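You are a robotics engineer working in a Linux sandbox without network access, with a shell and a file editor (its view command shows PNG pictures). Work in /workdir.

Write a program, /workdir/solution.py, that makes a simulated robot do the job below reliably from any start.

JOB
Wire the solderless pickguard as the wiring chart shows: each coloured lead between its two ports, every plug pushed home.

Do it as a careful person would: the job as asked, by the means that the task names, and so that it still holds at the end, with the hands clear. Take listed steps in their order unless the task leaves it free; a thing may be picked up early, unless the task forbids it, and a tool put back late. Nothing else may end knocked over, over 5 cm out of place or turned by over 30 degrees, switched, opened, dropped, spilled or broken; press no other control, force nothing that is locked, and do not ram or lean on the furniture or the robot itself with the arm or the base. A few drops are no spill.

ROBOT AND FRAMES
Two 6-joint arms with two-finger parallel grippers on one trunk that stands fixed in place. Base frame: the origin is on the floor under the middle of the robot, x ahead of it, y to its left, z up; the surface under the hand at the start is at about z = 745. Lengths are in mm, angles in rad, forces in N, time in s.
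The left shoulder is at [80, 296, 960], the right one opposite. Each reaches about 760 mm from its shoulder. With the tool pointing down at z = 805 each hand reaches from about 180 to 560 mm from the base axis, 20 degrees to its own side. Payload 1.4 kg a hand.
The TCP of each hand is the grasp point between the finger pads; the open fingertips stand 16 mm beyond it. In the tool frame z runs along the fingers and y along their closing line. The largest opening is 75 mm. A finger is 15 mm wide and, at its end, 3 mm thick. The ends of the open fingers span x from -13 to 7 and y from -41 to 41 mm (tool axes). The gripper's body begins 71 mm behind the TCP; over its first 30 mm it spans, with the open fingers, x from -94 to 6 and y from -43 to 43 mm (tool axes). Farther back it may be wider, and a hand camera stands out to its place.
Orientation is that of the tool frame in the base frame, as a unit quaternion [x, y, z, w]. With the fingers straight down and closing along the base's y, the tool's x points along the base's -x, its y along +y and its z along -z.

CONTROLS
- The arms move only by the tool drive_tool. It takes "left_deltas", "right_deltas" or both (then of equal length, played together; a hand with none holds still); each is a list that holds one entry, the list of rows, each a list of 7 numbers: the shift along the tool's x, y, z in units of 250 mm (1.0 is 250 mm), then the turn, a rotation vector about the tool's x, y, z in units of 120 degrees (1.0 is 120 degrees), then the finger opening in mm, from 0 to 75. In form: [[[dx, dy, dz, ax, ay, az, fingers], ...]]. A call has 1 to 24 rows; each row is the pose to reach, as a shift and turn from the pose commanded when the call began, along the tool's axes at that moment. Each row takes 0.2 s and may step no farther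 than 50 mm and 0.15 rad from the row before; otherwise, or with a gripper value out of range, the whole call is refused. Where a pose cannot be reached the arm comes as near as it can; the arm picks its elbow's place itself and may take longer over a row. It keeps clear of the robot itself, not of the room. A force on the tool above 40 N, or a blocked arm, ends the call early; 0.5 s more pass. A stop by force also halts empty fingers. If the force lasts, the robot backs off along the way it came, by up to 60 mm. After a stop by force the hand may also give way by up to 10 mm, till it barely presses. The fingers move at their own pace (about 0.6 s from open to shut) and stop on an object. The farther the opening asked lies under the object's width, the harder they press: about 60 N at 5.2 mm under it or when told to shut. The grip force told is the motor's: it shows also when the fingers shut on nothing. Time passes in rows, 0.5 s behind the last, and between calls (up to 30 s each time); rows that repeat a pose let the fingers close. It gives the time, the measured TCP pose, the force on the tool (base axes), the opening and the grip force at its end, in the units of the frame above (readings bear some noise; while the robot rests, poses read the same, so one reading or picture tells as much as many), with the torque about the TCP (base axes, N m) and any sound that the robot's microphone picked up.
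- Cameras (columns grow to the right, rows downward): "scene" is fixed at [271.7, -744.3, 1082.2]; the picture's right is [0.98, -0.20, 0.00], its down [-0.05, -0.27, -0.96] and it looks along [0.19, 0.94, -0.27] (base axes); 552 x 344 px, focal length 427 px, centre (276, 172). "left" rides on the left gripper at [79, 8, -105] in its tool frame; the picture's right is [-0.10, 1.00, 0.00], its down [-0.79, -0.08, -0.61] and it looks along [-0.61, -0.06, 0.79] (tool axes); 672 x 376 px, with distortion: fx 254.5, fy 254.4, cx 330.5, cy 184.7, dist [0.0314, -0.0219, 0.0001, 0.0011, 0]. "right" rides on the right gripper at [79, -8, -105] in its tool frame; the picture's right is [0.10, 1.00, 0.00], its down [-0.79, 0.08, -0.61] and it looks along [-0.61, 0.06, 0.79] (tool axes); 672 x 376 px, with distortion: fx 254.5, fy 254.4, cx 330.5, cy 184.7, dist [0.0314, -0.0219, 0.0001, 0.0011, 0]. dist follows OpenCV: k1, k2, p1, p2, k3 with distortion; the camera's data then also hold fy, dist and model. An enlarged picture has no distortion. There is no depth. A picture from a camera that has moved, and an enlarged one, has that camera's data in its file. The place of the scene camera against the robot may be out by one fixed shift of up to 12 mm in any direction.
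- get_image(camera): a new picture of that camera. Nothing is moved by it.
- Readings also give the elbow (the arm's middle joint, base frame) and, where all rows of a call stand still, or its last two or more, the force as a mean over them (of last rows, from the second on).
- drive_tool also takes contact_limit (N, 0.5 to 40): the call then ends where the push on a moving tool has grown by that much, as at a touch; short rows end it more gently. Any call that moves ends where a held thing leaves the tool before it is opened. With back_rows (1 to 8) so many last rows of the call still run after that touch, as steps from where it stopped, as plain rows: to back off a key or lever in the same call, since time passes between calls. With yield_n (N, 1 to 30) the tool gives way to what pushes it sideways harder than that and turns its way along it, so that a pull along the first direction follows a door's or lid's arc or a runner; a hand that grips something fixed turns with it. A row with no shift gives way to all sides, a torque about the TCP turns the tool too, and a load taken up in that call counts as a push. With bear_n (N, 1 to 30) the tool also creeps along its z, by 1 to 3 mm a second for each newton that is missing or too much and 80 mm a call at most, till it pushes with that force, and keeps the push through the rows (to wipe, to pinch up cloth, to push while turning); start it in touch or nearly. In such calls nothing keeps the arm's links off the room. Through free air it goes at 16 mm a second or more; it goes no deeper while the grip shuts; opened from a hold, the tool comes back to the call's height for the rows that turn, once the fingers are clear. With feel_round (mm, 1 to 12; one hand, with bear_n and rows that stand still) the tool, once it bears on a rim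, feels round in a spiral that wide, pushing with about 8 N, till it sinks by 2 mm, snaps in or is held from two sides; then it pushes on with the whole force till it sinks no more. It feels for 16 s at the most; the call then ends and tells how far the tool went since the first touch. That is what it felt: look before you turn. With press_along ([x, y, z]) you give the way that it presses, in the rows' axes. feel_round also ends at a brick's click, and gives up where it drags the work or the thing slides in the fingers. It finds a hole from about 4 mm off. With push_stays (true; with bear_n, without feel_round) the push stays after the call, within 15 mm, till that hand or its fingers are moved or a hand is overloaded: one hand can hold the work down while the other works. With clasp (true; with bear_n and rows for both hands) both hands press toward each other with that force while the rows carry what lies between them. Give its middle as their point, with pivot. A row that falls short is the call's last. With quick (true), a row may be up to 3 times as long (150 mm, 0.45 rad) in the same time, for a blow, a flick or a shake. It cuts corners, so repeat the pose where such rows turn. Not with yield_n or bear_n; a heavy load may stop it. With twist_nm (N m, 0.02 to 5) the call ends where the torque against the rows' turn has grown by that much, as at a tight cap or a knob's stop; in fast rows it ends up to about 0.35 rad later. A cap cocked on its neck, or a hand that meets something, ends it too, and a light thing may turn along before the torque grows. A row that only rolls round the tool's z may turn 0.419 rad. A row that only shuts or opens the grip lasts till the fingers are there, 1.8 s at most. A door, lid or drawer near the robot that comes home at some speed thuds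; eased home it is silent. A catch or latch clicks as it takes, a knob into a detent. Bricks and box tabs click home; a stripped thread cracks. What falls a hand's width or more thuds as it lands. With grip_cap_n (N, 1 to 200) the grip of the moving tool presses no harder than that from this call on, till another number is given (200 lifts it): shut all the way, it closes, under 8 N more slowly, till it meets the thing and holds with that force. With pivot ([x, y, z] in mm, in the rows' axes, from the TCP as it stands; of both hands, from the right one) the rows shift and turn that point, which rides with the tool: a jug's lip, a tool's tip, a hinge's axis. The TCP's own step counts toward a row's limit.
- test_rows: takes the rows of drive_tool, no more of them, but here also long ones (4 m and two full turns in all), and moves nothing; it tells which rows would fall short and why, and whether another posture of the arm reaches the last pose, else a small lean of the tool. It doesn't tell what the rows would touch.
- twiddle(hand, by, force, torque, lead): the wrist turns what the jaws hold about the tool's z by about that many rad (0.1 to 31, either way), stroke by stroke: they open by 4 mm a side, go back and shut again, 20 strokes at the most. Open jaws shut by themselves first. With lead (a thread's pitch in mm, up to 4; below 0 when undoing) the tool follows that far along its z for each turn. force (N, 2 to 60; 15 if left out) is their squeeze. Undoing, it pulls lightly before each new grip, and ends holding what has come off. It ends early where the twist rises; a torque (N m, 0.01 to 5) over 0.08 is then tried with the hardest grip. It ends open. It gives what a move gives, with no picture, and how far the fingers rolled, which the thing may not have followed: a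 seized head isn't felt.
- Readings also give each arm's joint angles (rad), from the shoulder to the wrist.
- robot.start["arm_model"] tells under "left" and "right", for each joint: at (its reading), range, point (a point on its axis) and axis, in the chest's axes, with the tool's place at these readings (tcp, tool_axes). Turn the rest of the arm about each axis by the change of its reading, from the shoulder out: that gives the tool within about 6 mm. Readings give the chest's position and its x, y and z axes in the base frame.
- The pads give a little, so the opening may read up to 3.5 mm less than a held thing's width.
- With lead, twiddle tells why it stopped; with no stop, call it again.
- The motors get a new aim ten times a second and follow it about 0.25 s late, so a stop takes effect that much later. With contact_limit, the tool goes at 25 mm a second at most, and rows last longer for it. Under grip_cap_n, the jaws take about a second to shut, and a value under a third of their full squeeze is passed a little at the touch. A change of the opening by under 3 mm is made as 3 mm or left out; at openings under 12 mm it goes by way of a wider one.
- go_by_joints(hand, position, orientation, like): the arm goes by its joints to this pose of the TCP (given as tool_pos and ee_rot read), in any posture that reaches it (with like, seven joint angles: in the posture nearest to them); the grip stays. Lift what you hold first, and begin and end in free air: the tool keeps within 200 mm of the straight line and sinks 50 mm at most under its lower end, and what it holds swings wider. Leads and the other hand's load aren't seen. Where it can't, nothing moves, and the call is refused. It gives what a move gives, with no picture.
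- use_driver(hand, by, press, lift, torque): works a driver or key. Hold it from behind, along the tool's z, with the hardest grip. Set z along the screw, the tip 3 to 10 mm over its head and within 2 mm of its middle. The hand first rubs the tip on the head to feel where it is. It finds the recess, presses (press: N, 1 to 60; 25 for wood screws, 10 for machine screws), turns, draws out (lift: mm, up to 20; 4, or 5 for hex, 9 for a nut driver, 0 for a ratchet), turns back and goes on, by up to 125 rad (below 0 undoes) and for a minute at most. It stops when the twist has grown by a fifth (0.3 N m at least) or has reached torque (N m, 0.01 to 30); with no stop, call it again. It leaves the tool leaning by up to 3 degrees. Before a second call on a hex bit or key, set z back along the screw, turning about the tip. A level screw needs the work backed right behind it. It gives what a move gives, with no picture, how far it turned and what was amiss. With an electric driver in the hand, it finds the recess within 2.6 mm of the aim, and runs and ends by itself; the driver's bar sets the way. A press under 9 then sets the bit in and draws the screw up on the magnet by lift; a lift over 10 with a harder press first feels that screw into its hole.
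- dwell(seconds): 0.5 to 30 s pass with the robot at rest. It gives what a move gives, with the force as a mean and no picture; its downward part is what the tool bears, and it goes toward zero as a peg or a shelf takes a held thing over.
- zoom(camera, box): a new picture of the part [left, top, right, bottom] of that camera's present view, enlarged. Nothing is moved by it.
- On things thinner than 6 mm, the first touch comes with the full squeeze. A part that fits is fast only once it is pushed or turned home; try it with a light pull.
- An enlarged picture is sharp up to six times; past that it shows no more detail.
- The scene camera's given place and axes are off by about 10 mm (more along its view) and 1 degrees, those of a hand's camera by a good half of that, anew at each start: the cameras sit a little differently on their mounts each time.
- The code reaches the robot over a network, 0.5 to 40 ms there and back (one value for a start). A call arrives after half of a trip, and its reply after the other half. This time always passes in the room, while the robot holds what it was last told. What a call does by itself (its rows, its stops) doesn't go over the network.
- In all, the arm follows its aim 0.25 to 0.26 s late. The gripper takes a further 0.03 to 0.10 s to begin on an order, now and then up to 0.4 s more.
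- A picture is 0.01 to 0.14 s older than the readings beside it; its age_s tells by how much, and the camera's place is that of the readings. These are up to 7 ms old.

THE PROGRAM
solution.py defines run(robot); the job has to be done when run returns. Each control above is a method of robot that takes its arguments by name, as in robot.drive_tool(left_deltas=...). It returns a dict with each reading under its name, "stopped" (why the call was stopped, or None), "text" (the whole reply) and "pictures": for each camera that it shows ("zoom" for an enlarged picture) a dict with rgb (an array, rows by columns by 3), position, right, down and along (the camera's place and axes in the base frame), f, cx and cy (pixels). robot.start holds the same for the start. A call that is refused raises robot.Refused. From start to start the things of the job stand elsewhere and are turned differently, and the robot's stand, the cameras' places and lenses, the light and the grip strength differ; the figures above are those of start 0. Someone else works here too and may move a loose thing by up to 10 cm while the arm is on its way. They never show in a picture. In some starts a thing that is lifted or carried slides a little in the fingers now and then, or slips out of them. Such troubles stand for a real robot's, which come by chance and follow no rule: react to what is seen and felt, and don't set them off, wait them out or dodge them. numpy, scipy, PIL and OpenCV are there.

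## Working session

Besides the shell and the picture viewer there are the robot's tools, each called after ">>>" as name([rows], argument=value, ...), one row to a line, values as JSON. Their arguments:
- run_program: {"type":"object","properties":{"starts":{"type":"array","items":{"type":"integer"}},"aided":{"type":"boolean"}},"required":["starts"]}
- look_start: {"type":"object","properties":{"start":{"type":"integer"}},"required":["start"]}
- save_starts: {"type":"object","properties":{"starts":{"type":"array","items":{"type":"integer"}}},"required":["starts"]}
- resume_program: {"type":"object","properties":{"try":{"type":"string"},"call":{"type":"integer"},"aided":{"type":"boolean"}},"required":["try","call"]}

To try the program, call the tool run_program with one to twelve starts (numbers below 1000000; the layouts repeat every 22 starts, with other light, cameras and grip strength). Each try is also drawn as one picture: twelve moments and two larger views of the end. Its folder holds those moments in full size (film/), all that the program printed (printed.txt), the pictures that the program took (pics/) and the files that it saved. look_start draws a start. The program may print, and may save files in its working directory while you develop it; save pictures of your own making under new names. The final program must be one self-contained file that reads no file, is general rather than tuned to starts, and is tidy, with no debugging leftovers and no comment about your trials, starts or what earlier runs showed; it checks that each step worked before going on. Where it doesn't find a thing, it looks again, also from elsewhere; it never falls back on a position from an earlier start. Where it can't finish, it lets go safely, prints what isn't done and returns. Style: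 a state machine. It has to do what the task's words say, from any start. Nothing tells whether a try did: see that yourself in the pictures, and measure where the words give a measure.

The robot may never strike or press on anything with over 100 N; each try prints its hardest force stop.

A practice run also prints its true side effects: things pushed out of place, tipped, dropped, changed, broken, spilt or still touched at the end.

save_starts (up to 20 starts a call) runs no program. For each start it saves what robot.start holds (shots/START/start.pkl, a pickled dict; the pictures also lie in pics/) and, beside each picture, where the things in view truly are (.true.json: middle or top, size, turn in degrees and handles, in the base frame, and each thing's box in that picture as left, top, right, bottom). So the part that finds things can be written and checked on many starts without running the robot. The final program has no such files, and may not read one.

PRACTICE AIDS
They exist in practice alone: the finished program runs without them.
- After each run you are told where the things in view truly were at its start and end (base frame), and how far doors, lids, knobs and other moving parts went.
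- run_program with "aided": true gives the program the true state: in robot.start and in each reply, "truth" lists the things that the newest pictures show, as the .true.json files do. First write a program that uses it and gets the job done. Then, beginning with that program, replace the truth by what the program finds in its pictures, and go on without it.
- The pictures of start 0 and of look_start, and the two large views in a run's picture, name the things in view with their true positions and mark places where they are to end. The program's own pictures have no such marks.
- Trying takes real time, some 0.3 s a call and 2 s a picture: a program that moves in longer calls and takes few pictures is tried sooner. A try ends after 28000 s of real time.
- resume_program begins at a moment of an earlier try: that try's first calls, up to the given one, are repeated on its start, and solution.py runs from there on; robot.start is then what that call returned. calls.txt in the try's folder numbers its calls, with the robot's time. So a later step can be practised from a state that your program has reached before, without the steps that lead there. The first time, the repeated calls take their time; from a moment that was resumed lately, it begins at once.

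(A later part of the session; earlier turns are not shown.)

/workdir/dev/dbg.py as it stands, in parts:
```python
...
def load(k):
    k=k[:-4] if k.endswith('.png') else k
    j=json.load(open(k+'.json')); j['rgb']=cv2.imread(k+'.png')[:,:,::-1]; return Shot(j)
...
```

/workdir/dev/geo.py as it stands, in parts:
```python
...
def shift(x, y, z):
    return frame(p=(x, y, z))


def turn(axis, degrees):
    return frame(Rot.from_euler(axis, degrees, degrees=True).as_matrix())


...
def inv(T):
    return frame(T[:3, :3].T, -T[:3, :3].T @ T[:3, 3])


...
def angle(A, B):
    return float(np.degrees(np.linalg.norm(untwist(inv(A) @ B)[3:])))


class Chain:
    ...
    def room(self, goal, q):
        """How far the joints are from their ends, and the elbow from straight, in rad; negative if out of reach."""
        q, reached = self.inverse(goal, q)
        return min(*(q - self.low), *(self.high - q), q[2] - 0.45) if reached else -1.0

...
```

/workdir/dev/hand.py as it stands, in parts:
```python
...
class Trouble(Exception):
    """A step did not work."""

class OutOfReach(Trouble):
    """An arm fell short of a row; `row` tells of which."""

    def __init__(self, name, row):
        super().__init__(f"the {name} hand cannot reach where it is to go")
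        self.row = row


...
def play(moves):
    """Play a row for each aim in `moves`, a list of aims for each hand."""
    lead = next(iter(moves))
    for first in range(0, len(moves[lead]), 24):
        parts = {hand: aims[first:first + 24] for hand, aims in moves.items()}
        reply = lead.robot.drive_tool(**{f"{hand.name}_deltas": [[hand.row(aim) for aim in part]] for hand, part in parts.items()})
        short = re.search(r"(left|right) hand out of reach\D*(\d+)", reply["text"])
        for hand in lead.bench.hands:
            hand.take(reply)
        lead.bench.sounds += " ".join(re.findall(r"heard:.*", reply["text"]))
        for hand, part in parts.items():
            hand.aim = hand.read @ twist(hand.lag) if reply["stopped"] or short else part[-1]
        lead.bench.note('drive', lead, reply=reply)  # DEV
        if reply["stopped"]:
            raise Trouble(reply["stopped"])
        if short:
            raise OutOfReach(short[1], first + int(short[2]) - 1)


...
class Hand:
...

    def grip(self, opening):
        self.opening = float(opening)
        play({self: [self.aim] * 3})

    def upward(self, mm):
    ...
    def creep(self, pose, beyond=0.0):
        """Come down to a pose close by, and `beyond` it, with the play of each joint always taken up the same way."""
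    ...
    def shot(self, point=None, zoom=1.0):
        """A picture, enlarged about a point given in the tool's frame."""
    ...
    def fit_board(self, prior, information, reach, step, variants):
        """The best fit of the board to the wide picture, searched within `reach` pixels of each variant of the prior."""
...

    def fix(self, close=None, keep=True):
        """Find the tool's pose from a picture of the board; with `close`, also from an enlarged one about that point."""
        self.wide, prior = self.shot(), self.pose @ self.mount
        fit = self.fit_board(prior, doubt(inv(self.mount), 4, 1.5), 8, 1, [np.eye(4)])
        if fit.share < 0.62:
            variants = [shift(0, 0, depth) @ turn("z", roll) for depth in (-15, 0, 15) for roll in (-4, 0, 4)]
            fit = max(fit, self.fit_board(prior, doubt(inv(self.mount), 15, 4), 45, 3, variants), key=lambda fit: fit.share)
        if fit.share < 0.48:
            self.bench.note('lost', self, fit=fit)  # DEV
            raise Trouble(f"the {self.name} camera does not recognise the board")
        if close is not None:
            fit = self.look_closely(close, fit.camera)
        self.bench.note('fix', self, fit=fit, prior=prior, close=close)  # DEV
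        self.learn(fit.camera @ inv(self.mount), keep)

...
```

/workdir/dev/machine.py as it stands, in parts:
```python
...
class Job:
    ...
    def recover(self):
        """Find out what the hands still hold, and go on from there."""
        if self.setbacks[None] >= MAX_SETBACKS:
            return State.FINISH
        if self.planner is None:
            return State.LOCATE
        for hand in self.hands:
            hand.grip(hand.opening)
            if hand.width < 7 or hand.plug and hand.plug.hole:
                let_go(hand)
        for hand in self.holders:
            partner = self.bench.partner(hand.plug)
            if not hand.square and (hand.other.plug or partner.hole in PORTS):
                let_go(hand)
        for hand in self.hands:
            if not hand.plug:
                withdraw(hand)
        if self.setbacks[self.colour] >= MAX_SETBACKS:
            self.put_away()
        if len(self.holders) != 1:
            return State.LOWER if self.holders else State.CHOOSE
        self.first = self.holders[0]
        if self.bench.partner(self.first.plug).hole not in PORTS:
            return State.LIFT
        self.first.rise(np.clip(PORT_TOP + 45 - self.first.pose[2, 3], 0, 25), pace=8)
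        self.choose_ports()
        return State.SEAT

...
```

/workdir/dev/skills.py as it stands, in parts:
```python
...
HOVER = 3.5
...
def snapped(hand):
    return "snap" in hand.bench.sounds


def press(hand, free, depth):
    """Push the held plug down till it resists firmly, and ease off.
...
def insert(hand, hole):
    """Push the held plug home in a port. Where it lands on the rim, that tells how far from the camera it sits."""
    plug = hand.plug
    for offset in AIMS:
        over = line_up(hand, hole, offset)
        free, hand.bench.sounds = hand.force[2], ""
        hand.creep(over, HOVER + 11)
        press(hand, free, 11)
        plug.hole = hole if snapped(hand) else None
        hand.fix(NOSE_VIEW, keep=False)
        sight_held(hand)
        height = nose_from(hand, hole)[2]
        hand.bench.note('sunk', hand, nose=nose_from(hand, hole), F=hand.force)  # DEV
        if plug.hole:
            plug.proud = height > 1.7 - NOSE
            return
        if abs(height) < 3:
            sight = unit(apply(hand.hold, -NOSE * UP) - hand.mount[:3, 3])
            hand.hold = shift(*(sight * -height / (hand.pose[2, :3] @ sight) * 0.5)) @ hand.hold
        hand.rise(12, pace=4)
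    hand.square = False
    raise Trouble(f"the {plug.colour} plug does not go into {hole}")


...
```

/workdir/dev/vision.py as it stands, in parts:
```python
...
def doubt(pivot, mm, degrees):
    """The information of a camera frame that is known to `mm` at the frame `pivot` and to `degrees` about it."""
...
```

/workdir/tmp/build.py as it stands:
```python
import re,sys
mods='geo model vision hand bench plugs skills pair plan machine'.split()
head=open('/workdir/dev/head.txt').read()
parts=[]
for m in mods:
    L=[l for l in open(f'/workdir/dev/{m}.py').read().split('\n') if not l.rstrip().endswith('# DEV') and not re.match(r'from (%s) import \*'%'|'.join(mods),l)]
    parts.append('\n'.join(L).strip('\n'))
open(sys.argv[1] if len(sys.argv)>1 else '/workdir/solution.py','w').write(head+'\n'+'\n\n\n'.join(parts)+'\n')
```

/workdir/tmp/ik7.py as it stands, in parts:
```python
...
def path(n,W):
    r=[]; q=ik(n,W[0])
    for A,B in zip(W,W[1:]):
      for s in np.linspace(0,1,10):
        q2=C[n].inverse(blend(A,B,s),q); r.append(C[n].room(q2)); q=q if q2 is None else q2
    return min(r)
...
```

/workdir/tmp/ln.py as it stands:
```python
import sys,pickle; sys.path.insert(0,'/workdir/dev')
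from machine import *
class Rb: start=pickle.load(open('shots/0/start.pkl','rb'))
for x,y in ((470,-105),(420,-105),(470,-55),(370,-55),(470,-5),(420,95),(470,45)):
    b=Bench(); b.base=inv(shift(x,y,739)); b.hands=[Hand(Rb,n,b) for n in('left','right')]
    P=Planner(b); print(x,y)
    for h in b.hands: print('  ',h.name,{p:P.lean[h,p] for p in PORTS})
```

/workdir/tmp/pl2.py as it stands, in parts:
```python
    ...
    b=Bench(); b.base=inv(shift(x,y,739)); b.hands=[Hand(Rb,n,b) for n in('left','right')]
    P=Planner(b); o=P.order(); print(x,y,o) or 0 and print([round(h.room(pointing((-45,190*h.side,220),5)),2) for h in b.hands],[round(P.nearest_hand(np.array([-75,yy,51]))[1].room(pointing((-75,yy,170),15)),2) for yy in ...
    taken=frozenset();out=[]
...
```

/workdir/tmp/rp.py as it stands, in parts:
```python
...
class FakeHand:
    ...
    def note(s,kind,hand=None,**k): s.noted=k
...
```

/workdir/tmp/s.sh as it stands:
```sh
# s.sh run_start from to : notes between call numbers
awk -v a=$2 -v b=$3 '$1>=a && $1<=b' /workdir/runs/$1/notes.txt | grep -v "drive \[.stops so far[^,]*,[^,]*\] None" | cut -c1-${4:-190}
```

```bash
cd /workdir/tmp; ./s.sh 031_start21 290 325 260; echo; ./s.sh 031_start31 252 300 260; echo; ./s.sh 031_start17 20 80 200
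```

```text
291 t383.7 l   fix [-55.79 -38.44  95.  ] jump [ 0.94 -0.04  0.06] 0.3 deg share 0.78 1385 [119] w 10.9
294 t385.8 l   fix [-58.5  -37.78  87.96] jump [-1.38 -0.34 -0.38] 0.2 deg share 0.71 1481 [120, 121] w 10.9
294 t385.8 l     held [ 5.31  0.   20.24] lean 24.9 a 0.1 t 0.0 score 3.20 [121]
294 t385.8 l      line miss=[-1.8   0.28  3.27] F=[-0.3  0.4 -0.2]
295 t388.3 l      line miss=[ 1.28 -0.08  3.59]
296 t390.5 l      line miss=[0.72 0.17 4.19]
301 t398.7 l drive ['heard: snap', 'stopped in row 2 (left hand): the force on the tool passed its limit at 40 N (the readings are from after the stop); the commanded pose is now the measured one'] stopped in row 2 (left hand): the force on the tool passed its
301 t398.7 !!!!! TROUBLE stopped in row 2 (left hand): the force on the tool passed its limit at 40 N (the readings are from after the stop); the commanded pose is now the measured one
302 t398.7 SCENE 122
302 t398.7 ===== RECOVER purple ['VOLUME TONE', 'JACK SIG'] real 895 cpu 36
306 t403.5 l drive ['heard: pop'] None F [ 2.1 -2.2  0.6] w 10.9
306 t403.5 ===== SEAT purple ['VOLUME TONE', 'JACK SIG'] real 902 cpu 36
307 t403.5 l   fix [-56.74 -36.81  94.03] jump [-0.16 -0.17 -1.09] 0.2 deg share 0.79 1375 [123] w 10.9
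309 t404.8 l   fix [-56.96 -36.62  91.61] jump [ 0.04 -0.04  0.49] 0.2 deg share 0.78 1362 [124] w 10.9
312 t406.9 l   fix [-56.11 -37.27  87.97] jump [-0.16  0.12  0.37] 0.2 deg share 0.73 1490 [125, 126] w 10.9
312 t406.9 l     held [ 5.44  0.   20.18] lean 25.9 a -0.0 t 1.0 score 3.22 [126]
312 t406.9 l      line miss=[0.34 0.71 3.28] F=[ 0.9 -1.5  0.4]
313 t409.4 l      line miss=[ 0.15 -0.22  3.48]
314 t411.6 l      line miss=[ 0.64 -0.32  3.9 ]
316 t416.7 l drive ['heard: snap'] None F [-0.3 -0.7 10.9] w 10.9
319 t419.9 l      push depth=27 force=21.1 snapped=True
322 t421.2 l   fix [-57.01 -38.11  77.02] jump [ 0.03 -0.17  1.31] 0.0 deg share 0.71 1263 [127, 128] w 10.9
322 t421.2 l     held [ 5.29  0.   20.15] lean 25.4 a -0.1 t -0.5 score 2.28 [128]
322 t421.2 l      sunk nose=[ 0.28 -0.08 -7.48] F=[-3.1  3.4  5.5]
324 t424.2 ===== CHOOSE purple ['VOLUME TONE', 'JACK SIG'] real 946 cpu 37
324 t424.2 ===== WALK purple ['VOLUME TONE', 'JACK SIG'] real 946 cpu 37

252 t324.5 l   fix [-27.73 -54.21  87.71] jump [-1.79 -2.14 -0.69] 0.2 deg share 0.76 1688 [105, 106] w 10.9
252 t324.5 l     held [ 1.8   0.   22.15] lean 16.6 a -0.0 t 0.0 score 3.40 [106]
252 t324.5 l      line miss=[-2.98 -2.    1.9 ] F=[ 2.1 -1.2  0.6]
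255 t326.9 l   fix [-23.2  -51.57  90.96] jump [-0.02  0.3   0.24] 0.2 deg share 0.79 1680 [107, 108] w 10.9
255 t326.9 l     held [ 1.73  0.   22.17] lean 16.1 a -0.0 t -0.5 score 3.45 [108]
255 t326.9 l      line miss=[1.49 0.44 5.11] F=[ 0.5 -1.   0.3]
256 t329.4 l      line miss=[0.38 1.13 2.84]
262 t339.1 l      push depth=31 force=28.0 snapped=False
263 t340.2 l drive ['heard: snap', 'stopped in row 3 (left hand): the force on the tool passed its limit at 40 N (the readings are from after the stop); the commanded pose is now the measured one'] stopped in row 3 (left hand): the force on the tool passed its
263 t340.2 !!!!! TROUBLE stopped in row 3 (left hand): the force on the tool passed its limit at 40 N (the readings are from after the stop); the commanded pose is now the measured one
264 t340.2 SCENE 109
264 t340.2 ===== RECOVER purple ['VOLUME OUT', 'JACK SIG'] real 777 cpu 33
266 t342.5 ===== LOWER purple ['VOLUME OUT', 'JACK SIG'] real 781 cpu 33
267 t343.9 l drive ['heard: pop'] None F [ 2.9 -1.8  0.7] w 10.9
268 t343.9 r   fix [ -22.77 -165.48  152.01] jump [ 0.71 -1.2  -0.76] 0.2 deg share 0.90 1402 [110] w 10.9
269 t343.9 l   fix [-28.22 -47.2  147.2 ] jump [-0.08  0.31 -0.9 ] 0.2 deg share 0.85 1582 [111] w 10.9
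271 t345.4 l   fix [-21.9  -52.01 104.84] jump [1.07 1.19 0.92] 0.2 deg share 0.83 1508 [112] w 10.9
271 t345.4 ===== SEAT purple ['VOLUME OUT', 'JACK SIG'] real 795 cpu 34
273 t346.8 l   fix [-23.74 -52.06  95.48] jump [0.51 0.03 0.19] 0.1 deg share 0.82 1522 [113] w 10.9
276 t348.9 l   fix [-25.93 -53.79  87.35] jump [-1.57 -2.02 -0.3 ] 0.3 deg share 0.76 1682 [114, 115] w 10.9
276 t348.9 l     held [ 2.09  0.   22.13] lean 18.1 a 0.1 t 2.0 score 3.38 [115]
276 t348.9 l      line miss=[-1.9  -1.59  1.43] F=[-0.9  1.4  0.4]
277 t351.4 l      line miss=[ 1.48 -0.07  4.74]
278 t353.6 l      line miss=[ 1.14 -0.59  4.4 ]
284 t363.5 l drive ['heard: snap', 'stopped in row 3 (left hand): the force on the tool passed its limit at 40 N (the readings are from after the stop); the commanded pose is now the measured one'] stopped in row 3 (left hand): the force on the tool passed its
284 t363.5 !!!!! TROUBLE stopped in row 3 (left hand): the force on the tool passed its limit at 40 N (the readings are from after the stop); the commanded pose is now the measured one
285 t363.5 SCENE 116
285 t363.5 ===== RECOVER purple ['VOLUME OUT', 'JACK SIG'] real 835 cpu 34
287 t365.8 ===== LOWER purple ['VOLUME OUT', 'JACK SIG'] real 839 cpu 34
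288 t367.2 l drive ['heard: pop'] None F [ 1.1 -0.7  0. ] w 10.9
289 t367.2 r   fix [ -22.62 -165.08  155.39] jump [-0.3  -0.53  0.5 ] 0.1 deg share 0.89 1443 [117] w 10.9
290 t367.2 l   fix [-24.6  -47.62 147.26] jump [-0.19 -0.51 -0.88] 0.1 deg share 0.86 1467 [118] w 10.9
292 t368.7 l   fix [-24.24 -50.36 102.8 ] jump [1.76 1.18 1.21] 0.2 deg share 0.82 1509 [119] w 10.9
292 t368.7 ===== SEAT purple ['VOLUME OUT', 'JACK SIG'] real 851 cpu 35
294 t370.1 l   fix [-26.13 -52.59  94.81] jump [ 0.06 -0.01  0.03] 0.1 deg share 0.81 1520 [120] w 10.9
297 t372.2 l   fix [-25.23 -55.15  89.24] jump [-1.78 -1.57 -0.04] 0.2 deg share 0.78 1708 [121, 122] w 10.9
297 t372.2 l     held [ 1.63  0.   22.04] lean 16.6 a -0.3 t -1.5 score 3.29 [122]
297 t372.2 l      line miss=[ 0.42 -3.01  3.73] F=[-2.   2.3 -0.1]
300 t374.7 l   fix [-25.02 -50.24  84.92] jump [-0.14 -0.3  -1.37] 0.2 deg share 0.71 1650 [123, 124] w 10.9
300 t374.7 l     held [ 1.71  0.   22.09] lean 16.6 a 0.1 t 0.0 score 3.12 [124]
300 t374.7 l      line miss=[-0.5   1.85 -0.86] F=[ 3.1 -4.  -0.2]

21 t15.7 r   fix [ -80.65 -243.69   44.92] jump [-0.07 -0.31 -0.07] 0.0 deg share 0.80 836 [10, 11] w 10.8
21 t15.7 r     held [ 2.9   0.   21.35] lean 11.6 a 0.5 t -0.5 score 2.88 [11]
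21 t15.7 ===== LIFT black ['JACK 9V', 'BATTERY'] real 36 cpu 2
23 t21.5 ===== CATCH black ['JACK 9V', 'BATTERY'] real 48 cpu 2
26 t29.7 l     loose  [ 90.65 -88.09 449.42] up [-39.56  41.35] yaw 157 share 0.80 248 [12] merit 1.13 off 3 deg [-2.71 11.51  2.08]
28 t34.7 l     loose  [ 90.17 -87.74 447.8 ] up [-39.4   41.48] yaw 151 share 0.87 246 [13] merit 1.16 off 0 deg [-0.26 -0.15 -1.7 ]
30 t36.5 l     loose  [ 90.62 -88.35 447.3 ] up [-39.36  41.5 ] yaw 147 share 0.86 243 [14] merit 1.10 off 0 deg [-0.18 -0.88 -0.13]
32 t39.1 l     loose  [ 92.5  -86.05 447.22] up [-39.51  41.36] yaw 146 share 0.84 244 [15] merit 1.07 off 0 deg [ 2.94  0.08 -0.46]
34 t41.3 l     held [ 4.85  0.   18.77] lean 24.7 a -0.0 t 0.5 score 3.14 [16]
35 t44.7 ===== LOWER black ['JACK 9V', 'BATTERY'] real 99 cpu 8
37 t48.0 r   fix [  62.64 -235.85  158.84] jump [ 0.49 -1.22  2.05] 0.6 deg share 0.93 858 [17] w 10.8
38 t48.0 l   fix [  67.25 -112.24  151.67] jump [ 4.8   3.71 -1.51] 1.1 deg share 0.93 387 [18] w 10.8
40 t49.5 l lost [ -67.25 -104.89  167.27] share 0.43 666 [19]
40 t49.5 !!!!! TROUBLE the left camera does not recognise the board
41 t49.5 SCENE 20
41 t49.5 ===== RECOVER black ['BATTERY', 'JACK 9V'] real 119 cpu 9
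43 t52.5 ===== LOWER black ['BATTERY', 'JACK 9V'] real 123 cpu 9
45 t53.9 r   fix [  62.97 -235.02  154.28] jump [ 0.36 -1.69 -0.51] 0.2 deg share 0.91 874 [21] w 10.8
46 t53.9 l   fix [  62.18 -123.1   159.3 ] jump [ 3.11 -8.36 11.37] 2.2 deg share 0.95 391 [22] w 10.8
48 t56.0 l lost [ -73.91 -100.17  143.72] share 0.35 611 [23]
48 t56.0 !!!!! TROUBLE the left camera does not recognise the board
49 t56.0 SCENE 24
49 t56.0 ===== RECOVER black ['BATTERY', 'JACK 9V'] real 140 cpu 11
51 t59.0 ===== LOWER black ['BATTERY', 'JACK 9V'] real 143 cpu 11
53 t60.2 r   fix [  62.99 -232.77  154.07] jump [-0.01  0.1   0.1 ] 0.1 deg share 0.93 886 [25] w 10.8
54 t60.2 l   fix [  55.39 -107.89  137.47] jump [ -4.53   6.34 -11.59] 2.1 deg share 0.91 614 [26] w 10.8
56 t62.1 l   fix [  55.43 -110.97   88.34] jump [ -7.22  11.34 -15.27] 3.0 deg share 0.87 613 [27] w 10.8
56 t62.1 ===== SEAT black ['BATTERY', 'JACK 9V'] real 156 cpu 13
58 t64.4 l   fix [  61.81 -118.98   99.73] jump [ 4.48 -4.47 11.91] 2.8 deg share 0.88 627 [28] w 10.8
61 t67.4 l   fix [  54.6  -116.79   82.95] jump [-4.36  1.22 -0.3 ] 0.3 deg share 0.81 650 [29, 30] w 10.8
61 t67.4 l     held [ 4.97  0.   18.98] lean 23.7 a 0.3 t -1.0 score 3.49 [30]
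61 t67.4 l      line miss=[-5.84  3.57 -0.47] F=[-1.4  1.5  1. ]
62 t68.3 l drive ["left hand out of reach, approached as far as the arm can: row 1 (row 1: the arm can't take that pose from this posture; short by 6.0 mm and 0.0 rad)"] None F [-3.5  3.3  0.2] w 10.8
62 t68.3 !!!!! TROUBLE the left hand cannot reach where it is to go
63 t68.3 SCENE 31
63 t68.3 ===== RECOVER black ['BATTERY', 'JACK 9V'] real 175 cpu 14
65 t70.6 ===== LOWER black ['BATTERY', 'JACK 9V'] real 178 cpu 14
67 t72.3 l lost [-35.73 -14.2  232.14] share 0.23 350 [32]
67 t72.3 !!!!! TROUBLE the left camera does not recognise the board
68 t72.3 SCENE 33
68 t72.3 ===== RECOVER black ['JACK 9V', 'BATTERY'] real 189 cpu 15
70 t75.4 ===== LOWER black ['JACK 9V', 'BATTERY'] real 193 cpu 15
72 t76.2 l   fix [ 56.88  -4.5  150.93] jump [-4.42  2.1  -5.41] 1.3 deg share 0.92 647 [34] w 10.8
73 t76.2 r   fix [  62.83 -124.12  153.36] jump [-0.51  0.54 -0.05] 0.2 deg share 0.92 917 [35] w 10.8
75 t77.5 r   fix [  62.33 -121.51  102.66] jump [ 0.59 -1.71 -0.43] 0.2 deg share 0.93 705 [36] w 10.8
75 t77.5 ===== SEAT black ['JACK 9V', 'BATTERY'] real 204 cpu 16
77 t78.8 r   fix [  62.96 -120.84   95.21] jump [ 0.43 -0.44 -0.16] 0.1 deg share 0.92 666 [37] w 10.8
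80 t80.8 r   fix [  61.33 -118.99   89.36] jump [-0.92  1.63  0.24] 0.2 deg share 0.85 762 [38, 39] w 10.8
80 t80.8 r     held [ 2.99  0.   21.4 ] lean 11.6 a 0.1 t 0.0 score 3.52 [39]
80 t80.8 r      line miss=[-1.2   0.76  3.7 ] F=[-0.9 -0.5  1.5]
```

```bash
cd /workdir; cat tmp/st.py; cat > tmp/el.py <<'E'
import pickle,glob,numpy as np,sys
sys.path.insert(0,'/workdir/dev')
from geo import *
rows=[];jumps=[]
for f in sorted(glob.glob('runs/03[01]_*/log.pkl')):
    ev=pickle.load(open(f,'rb'))
    for e in ev:
        if e['kind']=='sunk': rows.append((e['joints'][2],e['nose'][2]<-4,e['hand']=='left'))
        if e['kind']=='fix':
            T=e['camera']@inv(e['mount']); P=e['prior']@inv(e['mount'])
            if e['n']>30: jumps.append((e['joints'][2],np.linalg.norm((T-P)[:3,3]),e['share']))
r=np.array(rows,float);j=np.array(jumps)
B=[0.3,0.55,0.65,0.75,0.85,1.0,1.2,1.5,3]
for a,b in zip(B,B[1:]):
    m=(r[:,0]>=a)&(r[:,0]<b); k=(j[:,0]>=a)&(j[:,0]<b)
    print(a,b,'pushes',m.sum(),'ok %.2f'%r[m,1].mean() if m.any() else '','| fixes',k.sum(),'jump p50 %.1f p90 %.1f p99 %.1f max %.1f'%(*np.percentile(j[k,1],[50,90,99]),j[k,1].max()) if k.any() else '', 'n>4:',(j[k,1]>4).sum(),'share<.62',(j[k,2]<.62).sum())
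E
python tmp/el.py
```

```text
# st.py RUN : insertion statistics
import sys,glob,re
import numpy as np
tot=0;first=0
for f in sorted(glob.glob(f'/workdir/runs/{sys.argv[1]}_*/notes.txt')):
    out=[];cur=None;walk=False
    for l in open(f):
        m=re.search(r'===== (\w+) (\w+) (\[.*\])',l)
        if m:
            if cur and cur['n']:
                tot+=1; first+=cur['n']==1
                if cur['n']>1 or cur['walk'] or cur['z']>-6.4 or len(sys.argv)>2: out.append(f"{cur['call']}:{cur['c']}{'W' if cur['walk'] else ''} {cur['h']}->{cur['t']} n={cur['n']} z={cur['z']:.1f} F={cur['F']:.0f}")
            cur=None
            if m[1]=='SEAT': cur=dict(c=m[2],T=eval(m[3]),n=0,walk=walk,call=l.split()[0])
            walk=m[1]=='WALK'
        m=re.search(r' ([lr]) +sunk nose=\[(.*?)\] F=\[(.*?)\]',l)
        if m and cur: cur['n']+=1; cur['z']=float(m[2].split()[2]); cur['F']=float(m[3].split()[2]); cur['h']=m[1]; cur['t']=cur['T'][m[1]=='r']
    print(f.split('/')[-2],'; '.join(out))
print(tot,first)
0.3 0.55 pushes 0  | fixes 4 jump p50 15.6 p90 19.6 p99 20.3 max 20.3 n>4: 4 share<.62 0
0.55 0.65 pushes 0  | fixes 8 jump p50 1.1 p90 2.3 p99 3.8 max 4.0 n>4: 0 share<.62 0
0.65 0.75 pushes 17 ok 0.47 | fixes 114 jump p50 1.2 p90 2.5 p99 3.3 max 4.4 n>4: 1 share<.62 0
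0.75 0.85 pushes 61 ok 0.80 | fixes 235 jump p50 1.4 p90 2.4 p99 2.9 max 4.8 n>4: 1 share<.62 0
0.85 1.0 pushes 59 ok 0.93 | fixes 215 jump p50 1.3 p90 2.4 p99 14.4 max 38.0 n>4: 6 share<.62 0
1.0 1.2 pushes 51 ok 0.96 | fixes 334 jump p50 1.1 p90 2.1 p99 3.4 max 9.8 n>4: 2 share<.62 0
1.2 1.5 pushes 101 ok 0.90 | fixes 609 jump p50 1.0 p90 2.0 p99 3.0 max 5.6 n>4: 2 share<.62 0
1.5 3 pushes 157 ok 0.92 | fixes 1750 jump p50 0.7 p90 1.5 p99 2.3 max 7.3 n>4: 3 share<.62 0
```

```bash
cd /workdir; sed -i 's/q\[2\] - 0.45) if reached/q[2] - 0.57) if reached/' dev/geo.py; sed -i 's/print(x,y,o) or 0 and print(/print(x,y,/' tmp/pl2.py; python tmp/pl2.py | sed 's/np.float64//g'; python tmp/ln.py | grep -v "^   right.*'NECK': 12"
```

```text
420 45 [(0.34), (0.29)] [(0.65), (0.6)] look [[(0.62), (0.47), (0.56), (0.53)], [(0.61), (0.44), (0.52), (0.41)]]
     white NECK@12/BRIDGE@12 [BRIDGE>SELECTOR N l12 X] over 0.66 detour 0.74
470 -5 [(0.23), (0.24)] [(0.53), (0.62)] look [[(0.6), (0.46), (0.45), (0.4)], [(0.6), (0.47), (0.46), (0.41)]]
     black VOLUME OUT@20/BATTERY@12 [VOLUME OUT>JACK 9V r12 X] over 0.03 detour 0.39
470 45 [(0.26), (0.2)] [(0.61), (0.55)] look [[(0.6), (0.48), (0.47), (0.47)], [(0.59), (0.44), (0.42), (0.31)]]
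     white NECK@12/SELECTOR OUT@16 [SELECTOR OUT>SELECTOR N l12 X] over 0.53 detour 0.62
     yellow MIDDLE@12/VOLUME IN@12 [VOLUME IN>SELECTOR M l12 X] over 0.34 detour 0.58
     black VOLUME OUT@12/BATTERY@16 [VOLUME OUT>JACK 9V r12 X] over -1.00 detour 0.27
470 -105 [(0.1), (0.27)] [(0.58), (0.71)] look [[(0.57), (0.37), (0.35), (-0.1)], [(0.59), (0.5), (0.48), (0.53)]]
     orange SELECTOR M@12/BRIDGE@12 [SELECTOR M>VOLUME IN r12] [BRIDGE>JACK SIG r12] [VOLUME IN>TREBLE OUT r12] [JACK SIG>BASS r12] over 0.77 detour 0.80
     black SELECTOR M@12/BRIDGE@12 [SELECTOR M>VOLUME IN r12] [BRIDGE>JACK SIG r12] [VOLUME IN>BRIDGE r12] [JACK SIG>BATTERY r12] [BRIDGE>JACK 9V r12 X] over 0.39 detour 0.44
     purple SELECTOR M@12/BRIDGE@12 [SELECTOR M>VOLUME IN r12] [BRIDGE>JACK SIG r12] [VOLUME IN>VOLUME OUT r12] over 0.60 detour 0.63
     green SELECTOR OUT@24/TREBLE IN@12 [SELECTOR OUT>VOLUME TONE r12] over 0.76 detour 0.80
420 -105 [(0.23), (0.35)] [(0.63), (0.73)] look [[(0.59), (0.4), (0.47), (0.26)], [(0.61), (0.47), (0.56), (0.58)]]
     orange VOLUME TONE@24/JACK SIG@12 [VOLUME TONE>TREBLE OUT r12] [JACK SIG>BASS r12] over 0.84 detour 0.85
     black VOLUME TONE@24/JACK SIG@12 [VOLUME TONE>BRIDGE r12] [JACK SIG>BATTERY r12] [BRIDGE>JACK 9V r12 X] over 0.63 detour 0.65
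     purple VOLUME TONE@24/JACK SIG@12 [VOLUME TONE>VOLUME OUT r12] over 0.72 detour 0.75
370 45 [(0.37), (0.35)] [(0.67), (0.63)] look [[(0.59), (0.42), (0.61), (0.56)], [(0.59), (0.43), (0.58), (0.46)]]
     
470 -55 [(0.19), (0.26)] [(0.49), (0.67)] look [[(0.59), (0.43), (0.41), (0.28)], [(0.6), (0.49), (0.48), (0.48)]]
     orange VOLUME TONE@20/JACK SIG@12 [VOLUME TONE>TREBLE OUT r12] [JACK SIG>BASS r12] over 0.74 detour 0.79
     black VOLUME TONE@20/JACK SIG@12 [VOLUME TONE>BRIDGE r12] [JACK SIG>BATTERY r12] [BRIDGE>JACK 9V r12 X] over 0.27 detour 0.44
     purple VOLUME TONE@20/JACK SIG@12 [VOLUME TONE>VOLUME OUT r12] over 0.56 detour 0.63
370 -55 [(0.34), (0.37)] [(0.59), (0.71)] look [[(0.59), (0.42), (0.57), (0.45)], [(0.59), (0.42), (0.61), (0.57)]]
     black BRIDGE@12/BATTERY@12 [BRIDGE>JACK 9V r12 X] over 0.71 detour 0.76
370 -5 [(0.36), (0.37)] [(0.62), (0.68)] look [[(0.59), (0.43), (0.59), (0.51)], [(0.59), (0.43), (0.6), (0.52)]]
     black BRIDGE@12/BATTERY@12 [BRIDGE>JACK 9V r12 X] over 0.66 detour 0.75
420 95 [(0.35), (0.25)] [(0.7), (0.54)] look [[(0.61), (0.47), (0.56), (0.57)], [(0.6), (0.41), (0.48), (0.29)]]
     white NECK@12/BRIDGE@20 [BRIDGE>SELECTOR N l12 X] over 0.71 detour 0.75
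     yellow MIDDLE@12/VOLUME IN@12 [VOLUME IN>SELECTOR M l12 X] over 0.65 detour 0.74
470 95 [(0.27), (0.12)] [(0.66), (0.47)] look [[(0.59), (0.49), (0.48), (0.52)], [(0.57), (0.39), (0.36), (0.05)]]
     white MIDDLE@12/VOLUME TONE@12 [VOLUME TONE>BRIDGE l12] [MIDDLE>NECK l12] [BRIDGE>SELECTOR N l12 X] over 0.59 detour 0.64
     yellow MIDDLE@12/VOLUME TONE@12 [VOLUME TONE>SELECTOR M l12 X] over 0.52 detour 0.62
     red SELECTOR B@12/VOLUME TONE@12 [VOLUME TONE>BRIDGE l12] over 0.68 detour 0.75
370 95 [(0.38), (0.31)] [(0.71), (0.58)] look [[(0.59), (0.41), (0.61), (0.59)], [(0.59), (0.41), (0.54), (0.37)]]
     white NECK@12/BRIDGE@12 [BRIDGE>SELECTOR N l12 X] over 0.79 detour 0.83
370 -105 [(0.3), (0.38)] [(0.65), (0.73)] look [[(0.59), (0.4), (0.53), (0.35)], [(0.59), (0.41), (0.61), (0.59)]]
     orange VOLUME IN@16/JACK SIG@12 [VOLUME IN>TREBLE OUT r12] [JACK SIG>BASS r12] over 0.86 detour 0.81
     black VOLUME IN@16/JACK SIG@12 [VOLUME IN>BRIDGE r12] [JACK SIG>BATTERY r12] [BRIDGE>JACK 9V r12 X] over 0.75 detour 0.76
     purple VOLUME IN@16/JACK SIG@12 [VOLUME IN>VOLUME OUT r12] over 0.80 detour 0.82
470 -105
   left {'SELECTOR N': 12, 'SELECTOR M': 12, 'SELECTOR B': 16, 'SELECTOR OUT': 24, 'NECK': 20, 'MIDDLE': 32, 'BRIDGE': None, 'VOLUME IN': None, 'VOLUME OUT': None, 'VOLUME TONE': None, 'TREBLE IN': None, 'TREBLE OUT': None, 'BASS': None, 'JACK SIG': None, 'JACK 9V': None, 'BATTERY': None}
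   right {'SELECTOR N': 12, 'SELECTOR M': 12, 'SELECTOR B': 12, 'SELECTOR OUT': 12, 'NECK': 16, 'MIDDLE': 12, 'BRIDGE': 12, 'VOLUME IN': 12, 'VOLUME OUT': 12, 'VOLUME TONE': 12, 'TREBLE IN': 12, 'TREBLE OUT': 12, 'BASS': 12, 'JACK SIG': 12, 'JACK 9V': 12, 'BATTERY': 12}
420 -105
   left {'SELECTOR N': 12, 'SELECTOR M': 12, 'SELECTOR B': 12, 'SELECTOR OUT': 12, 'NECK': 12, 'MIDDLE': 20, 'BRIDGE': None, 'VOLUME IN': 28, 'VOLUME OUT': None, 'VOLUME TONE': 24, 'TREBLE IN': None, 'TREBLE OUT': None, 'BASS': None, 'JACK SIG': None, 'JACK 9V': None, 'BATTERY': None}
470 -55
   left {'SELECTOR N': 12, 'SELECTOR M': 12, 'SELECTOR B': 12, 'SELECTOR OUT': 12, 'NECK': 12, 'MIDDLE': 20, 'BRIDGE': 32, 'VOLUME IN': 24, 'VOLUME OUT': 32, 'VOLUME TONE': 20, 'TREBLE IN': 32, 'TREBLE OUT': None, 'BASS': None, 'JACK SIG': None, 'JACK 9V': None, 'BATTERY': None}
   right {'SELECTOR N': 12, 'SELECTOR M': 12, 'SELECTOR B': 12, 'SELECTOR OUT': 12, 'NECK': 24, 'MIDDLE': 16, 'BRIDGE': 12, 'VOLUME IN': 12, 'VOLUME OUT': 12, 'VOLUME TONE': 12, 'TREBLE IN': 12, 'TREBLE OUT': 12, 'BASS': 12, 'JACK SIG': 12, 'JACK 9V': 12, 'BATTERY': 12}
370 -55
   left {'SELECTOR N': 12, 'SELECTOR M': 12, 'SELECTOR B': 12, 'SELECTOR OUT': 12, 'NECK': 12, 'MIDDLE': 12, 'BRIDGE': 12, 'VOLUME IN': 12, 'VOLUME OUT': 12, 'VOLUME TONE': 12, 'TREBLE IN': 12, 'TREBLE OUT': 24, 'BASS': 20, 'JACK SIG': None, 'JACK 9V': None, 'BATTERY': None}
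470 -5
   left {'SELECTOR N': 12, 'SELECTOR M': 12, 'SELECTOR B': 12, 'SELECTOR OUT': 12, 'NECK': 12, 'MIDDLE': 12, 'BRIDGE': 24, 'VOLUME IN': 16, 'VOLUME OUT': 20, 'VOLUME TONE': 12, 'TREBLE IN': 20, 'TREBLE OUT': 24, 'BASS': 20, 'JACK SIG': None, 'JACK 9V': None, 'BATTERY': None}
   right {'SELECTOR N': 24, 'SELECTOR M': 20, 'SELECTOR B': 12, 'SELECTOR OUT': 12, 'NECK': None, 'MIDDLE': 24, 'BRIDGE': 12, 'VOLUME IN': 12, 'VOLUME OUT': 12, 'VOLUME TONE': 12, 'TREBLE IN': 12, 'TREBLE OUT': 12, 'BASS': 12, 'JACK SIG': 12, 'JACK 9V': 12, 'BATTERY': 12}
420 95
   left {'SELECTOR N': 12, 'SELECTOR M': 12, 'SELECTOR B': 12, 'SELECTOR OUT': 12, 'NECK': 12, 'MIDDLE': 12, 'BRIDGE': 12, 'VOLUME IN': 12, 'VOLUME OUT': 12, 'VOLUME TONE': 12, 'TREBLE IN': 12, 'TREBLE OUT': 12, 'BASS': 12, 'JACK SIG': 12, 'JACK 9V': 16, 'BATTERY': 20}
   right {'SELECTOR N': None, 'SELECTOR M': None, 'SELECTOR B': 28, 'SELECTOR OUT': 20, 'NECK': None, 'MIDDLE': None, 'BRIDGE': 20, 'VOLUME IN': 12, 'VOLUME OUT': 12, 'VOLUME TONE': 12, 'TREBLE IN': 12, 'TREBLE OUT': 12, 'BASS': 12, 'JACK SIG': 12, 'JACK 9V': 12, 'BATTERY': 12}
470 45
   left {'SELECTOR N': 12, 'SELECTOR M': 12, 'SELECTOR B': 12, 'SELECTOR OUT': 12, 'NECK': 12, 'MIDDLE': 12, 'BRIDGE': 16, 'VOLUME IN': 12, 'VOLUME OUT': 12, 'VOLUME TONE': 12, 'TREBLE IN': 12, 'TREBLE OUT': 12, 'BASS': 12, 'JACK SIG': 28, 'JACK 9V': None, 'BATTERY': None}
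   right {'SELECTOR N': None, 'SELECTOR M': 32, 'SELECTOR B': 24, 'SELECTOR OUT': 16, 'NECK': None, 'MIDDLE': 32, 'BRIDGE': 20, 'VOLUME IN': 12, 'VOLUME OUT': 12, 'VOLUME TONE': 12, 'TREBLE IN': 12, 'TREBLE OUT': 12, 'BASS': 12, 'JACK SIG': 12, 'JACK 9V': 12, 'BATTERY': 16}
```

```bash
cd /workdir; python - <<'E'
p='dev/hand.py'; s=open(p).read()
s=s.replace('''class OutOfReach(Trouble):''','''class Stopped(Trouble):
    """The robot ended a move early."""


class OutOfReach(Trouble):''')
s=s.replace('''            raise Trouble(reply["stopped"])''','''            raise Stopped(reply["stopped"])''')
s=s.replace('''    def grip(self, opening):
        self.opening = float(opening)
        play({self: [self.aim] * 3})
''','''    def settle(self):
        play({self: [self.aim] * 3})

    def grip(self, opening):
        self.opening = float(opening)
        self.settle()
''')
old=s[s.index('    def fix(self, close=None'):s.index('        if fit.share < 0.48:')]
new='''    def sight_board(self):
        """Take a wide picture and fit the board to it, searching farther if it is not where it is expected."""
        self.wide, prior = self.shot(), self.pose @ self.mount
        fit = self.fit_board(prior, doubt(inv(self.mount), 4, 1.5), 8, 1, [np.eye(4)])
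        if fit.share < 0.62:
            variants = [shift(0, 0, depth) @ turn("z", roll) for depth in (-15, 0, 15) for roll in (-4, 0, 4)]
            fit = max(fit, self.fit_board(prior, doubt(inv(self.mount), 15, 4), 45, 3, variants), key=lambda fit: fit.share)
        return fit

    def fix(self, close=None, keep=True):
        """Find the tool's pose from a picture of the board; with `close`, also from an enlarged one about that point."""
        fit = self.sight_board()
        if fit.share < 0.48 or np.linalg.norm((fit.camera @ inv(self.mount) - self.pose)[:3, 3]) > 5:
            self.bench.note('again', self, fit=fit)  # DEV
            self.settle()
            fit = self.sight_board()
        prior = self.pose @ self.mount  # DEV
'''
s=s.replace(old,new)
open(p,'w').write(s)
p='dev/skills.py'; s=open(p).read()
s=s.replace('''    return "snap" in hand.bench.sounds
''','''    return hand.bench.sounds.rfind("snap") > hand.bench.sounds.rfind("pop")
''')
s=s.replace('''        hand.creep(over, HOVER + 11)
        press(hand, free, 11)
''','''        try:
            hand.creep(over, HOVER + 11)
            press(hand, free, 11)
        except Stopped:
            if not snapped(hand):
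                raise
            press(hand, free, NOSE + 3)
''')
open(p,'w').write(s)
p='dev/machine.py'; s=open(p).read()
s=s.replace("            hand.grip(hand.opening)\n","            hand.settle()\n")
open(p,'w').write(s)
p='dev/plugs.py'; s=open(p).read()
s=s.replace('''    merit = lambda fit: fit.merit - trust * min(1, angle(inv(fit.camera), expected) / 60) \\
        - trust * ((inv(fit.camera) - expected)[2, 3] / 60) ** 2
''','''    surprise = lambda seen: min(1, angle(seen, expected) / 60) + ((seen - expected)[2, 3] / 60) ** 2
    merit = lambda fit: fit.merit - trust * surprise(inv(fit.camera))
''')
open(p,'w').write(s)
E
grep -h -o "heard:[^']*" runs/03*/notes.txt | sort | uniq -c; python tmp/build.py; python tmp/lint.py solution.py | head -20; wc solution.py
```

```text
     54 heard: pop
    404 heard: snap
unused local name genexpr
unused local colour box
unused local step box
unused local opening hand_points
unused local side loose_plug
unused local image slopes
unused local self sample
unused local start rows_through
unused local aim rows_through
unused local trouble go_together
unused local back creep
unused local eye lambda
unused local information fit_board
unused local u board_candidates
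unused local v board_candidates
unused local camera white_of
unused local inside read_racks
unused local hand read_racks
unused local rows read_racks
unused local corners sight_held
 1843 11315 88492 solution.py
```

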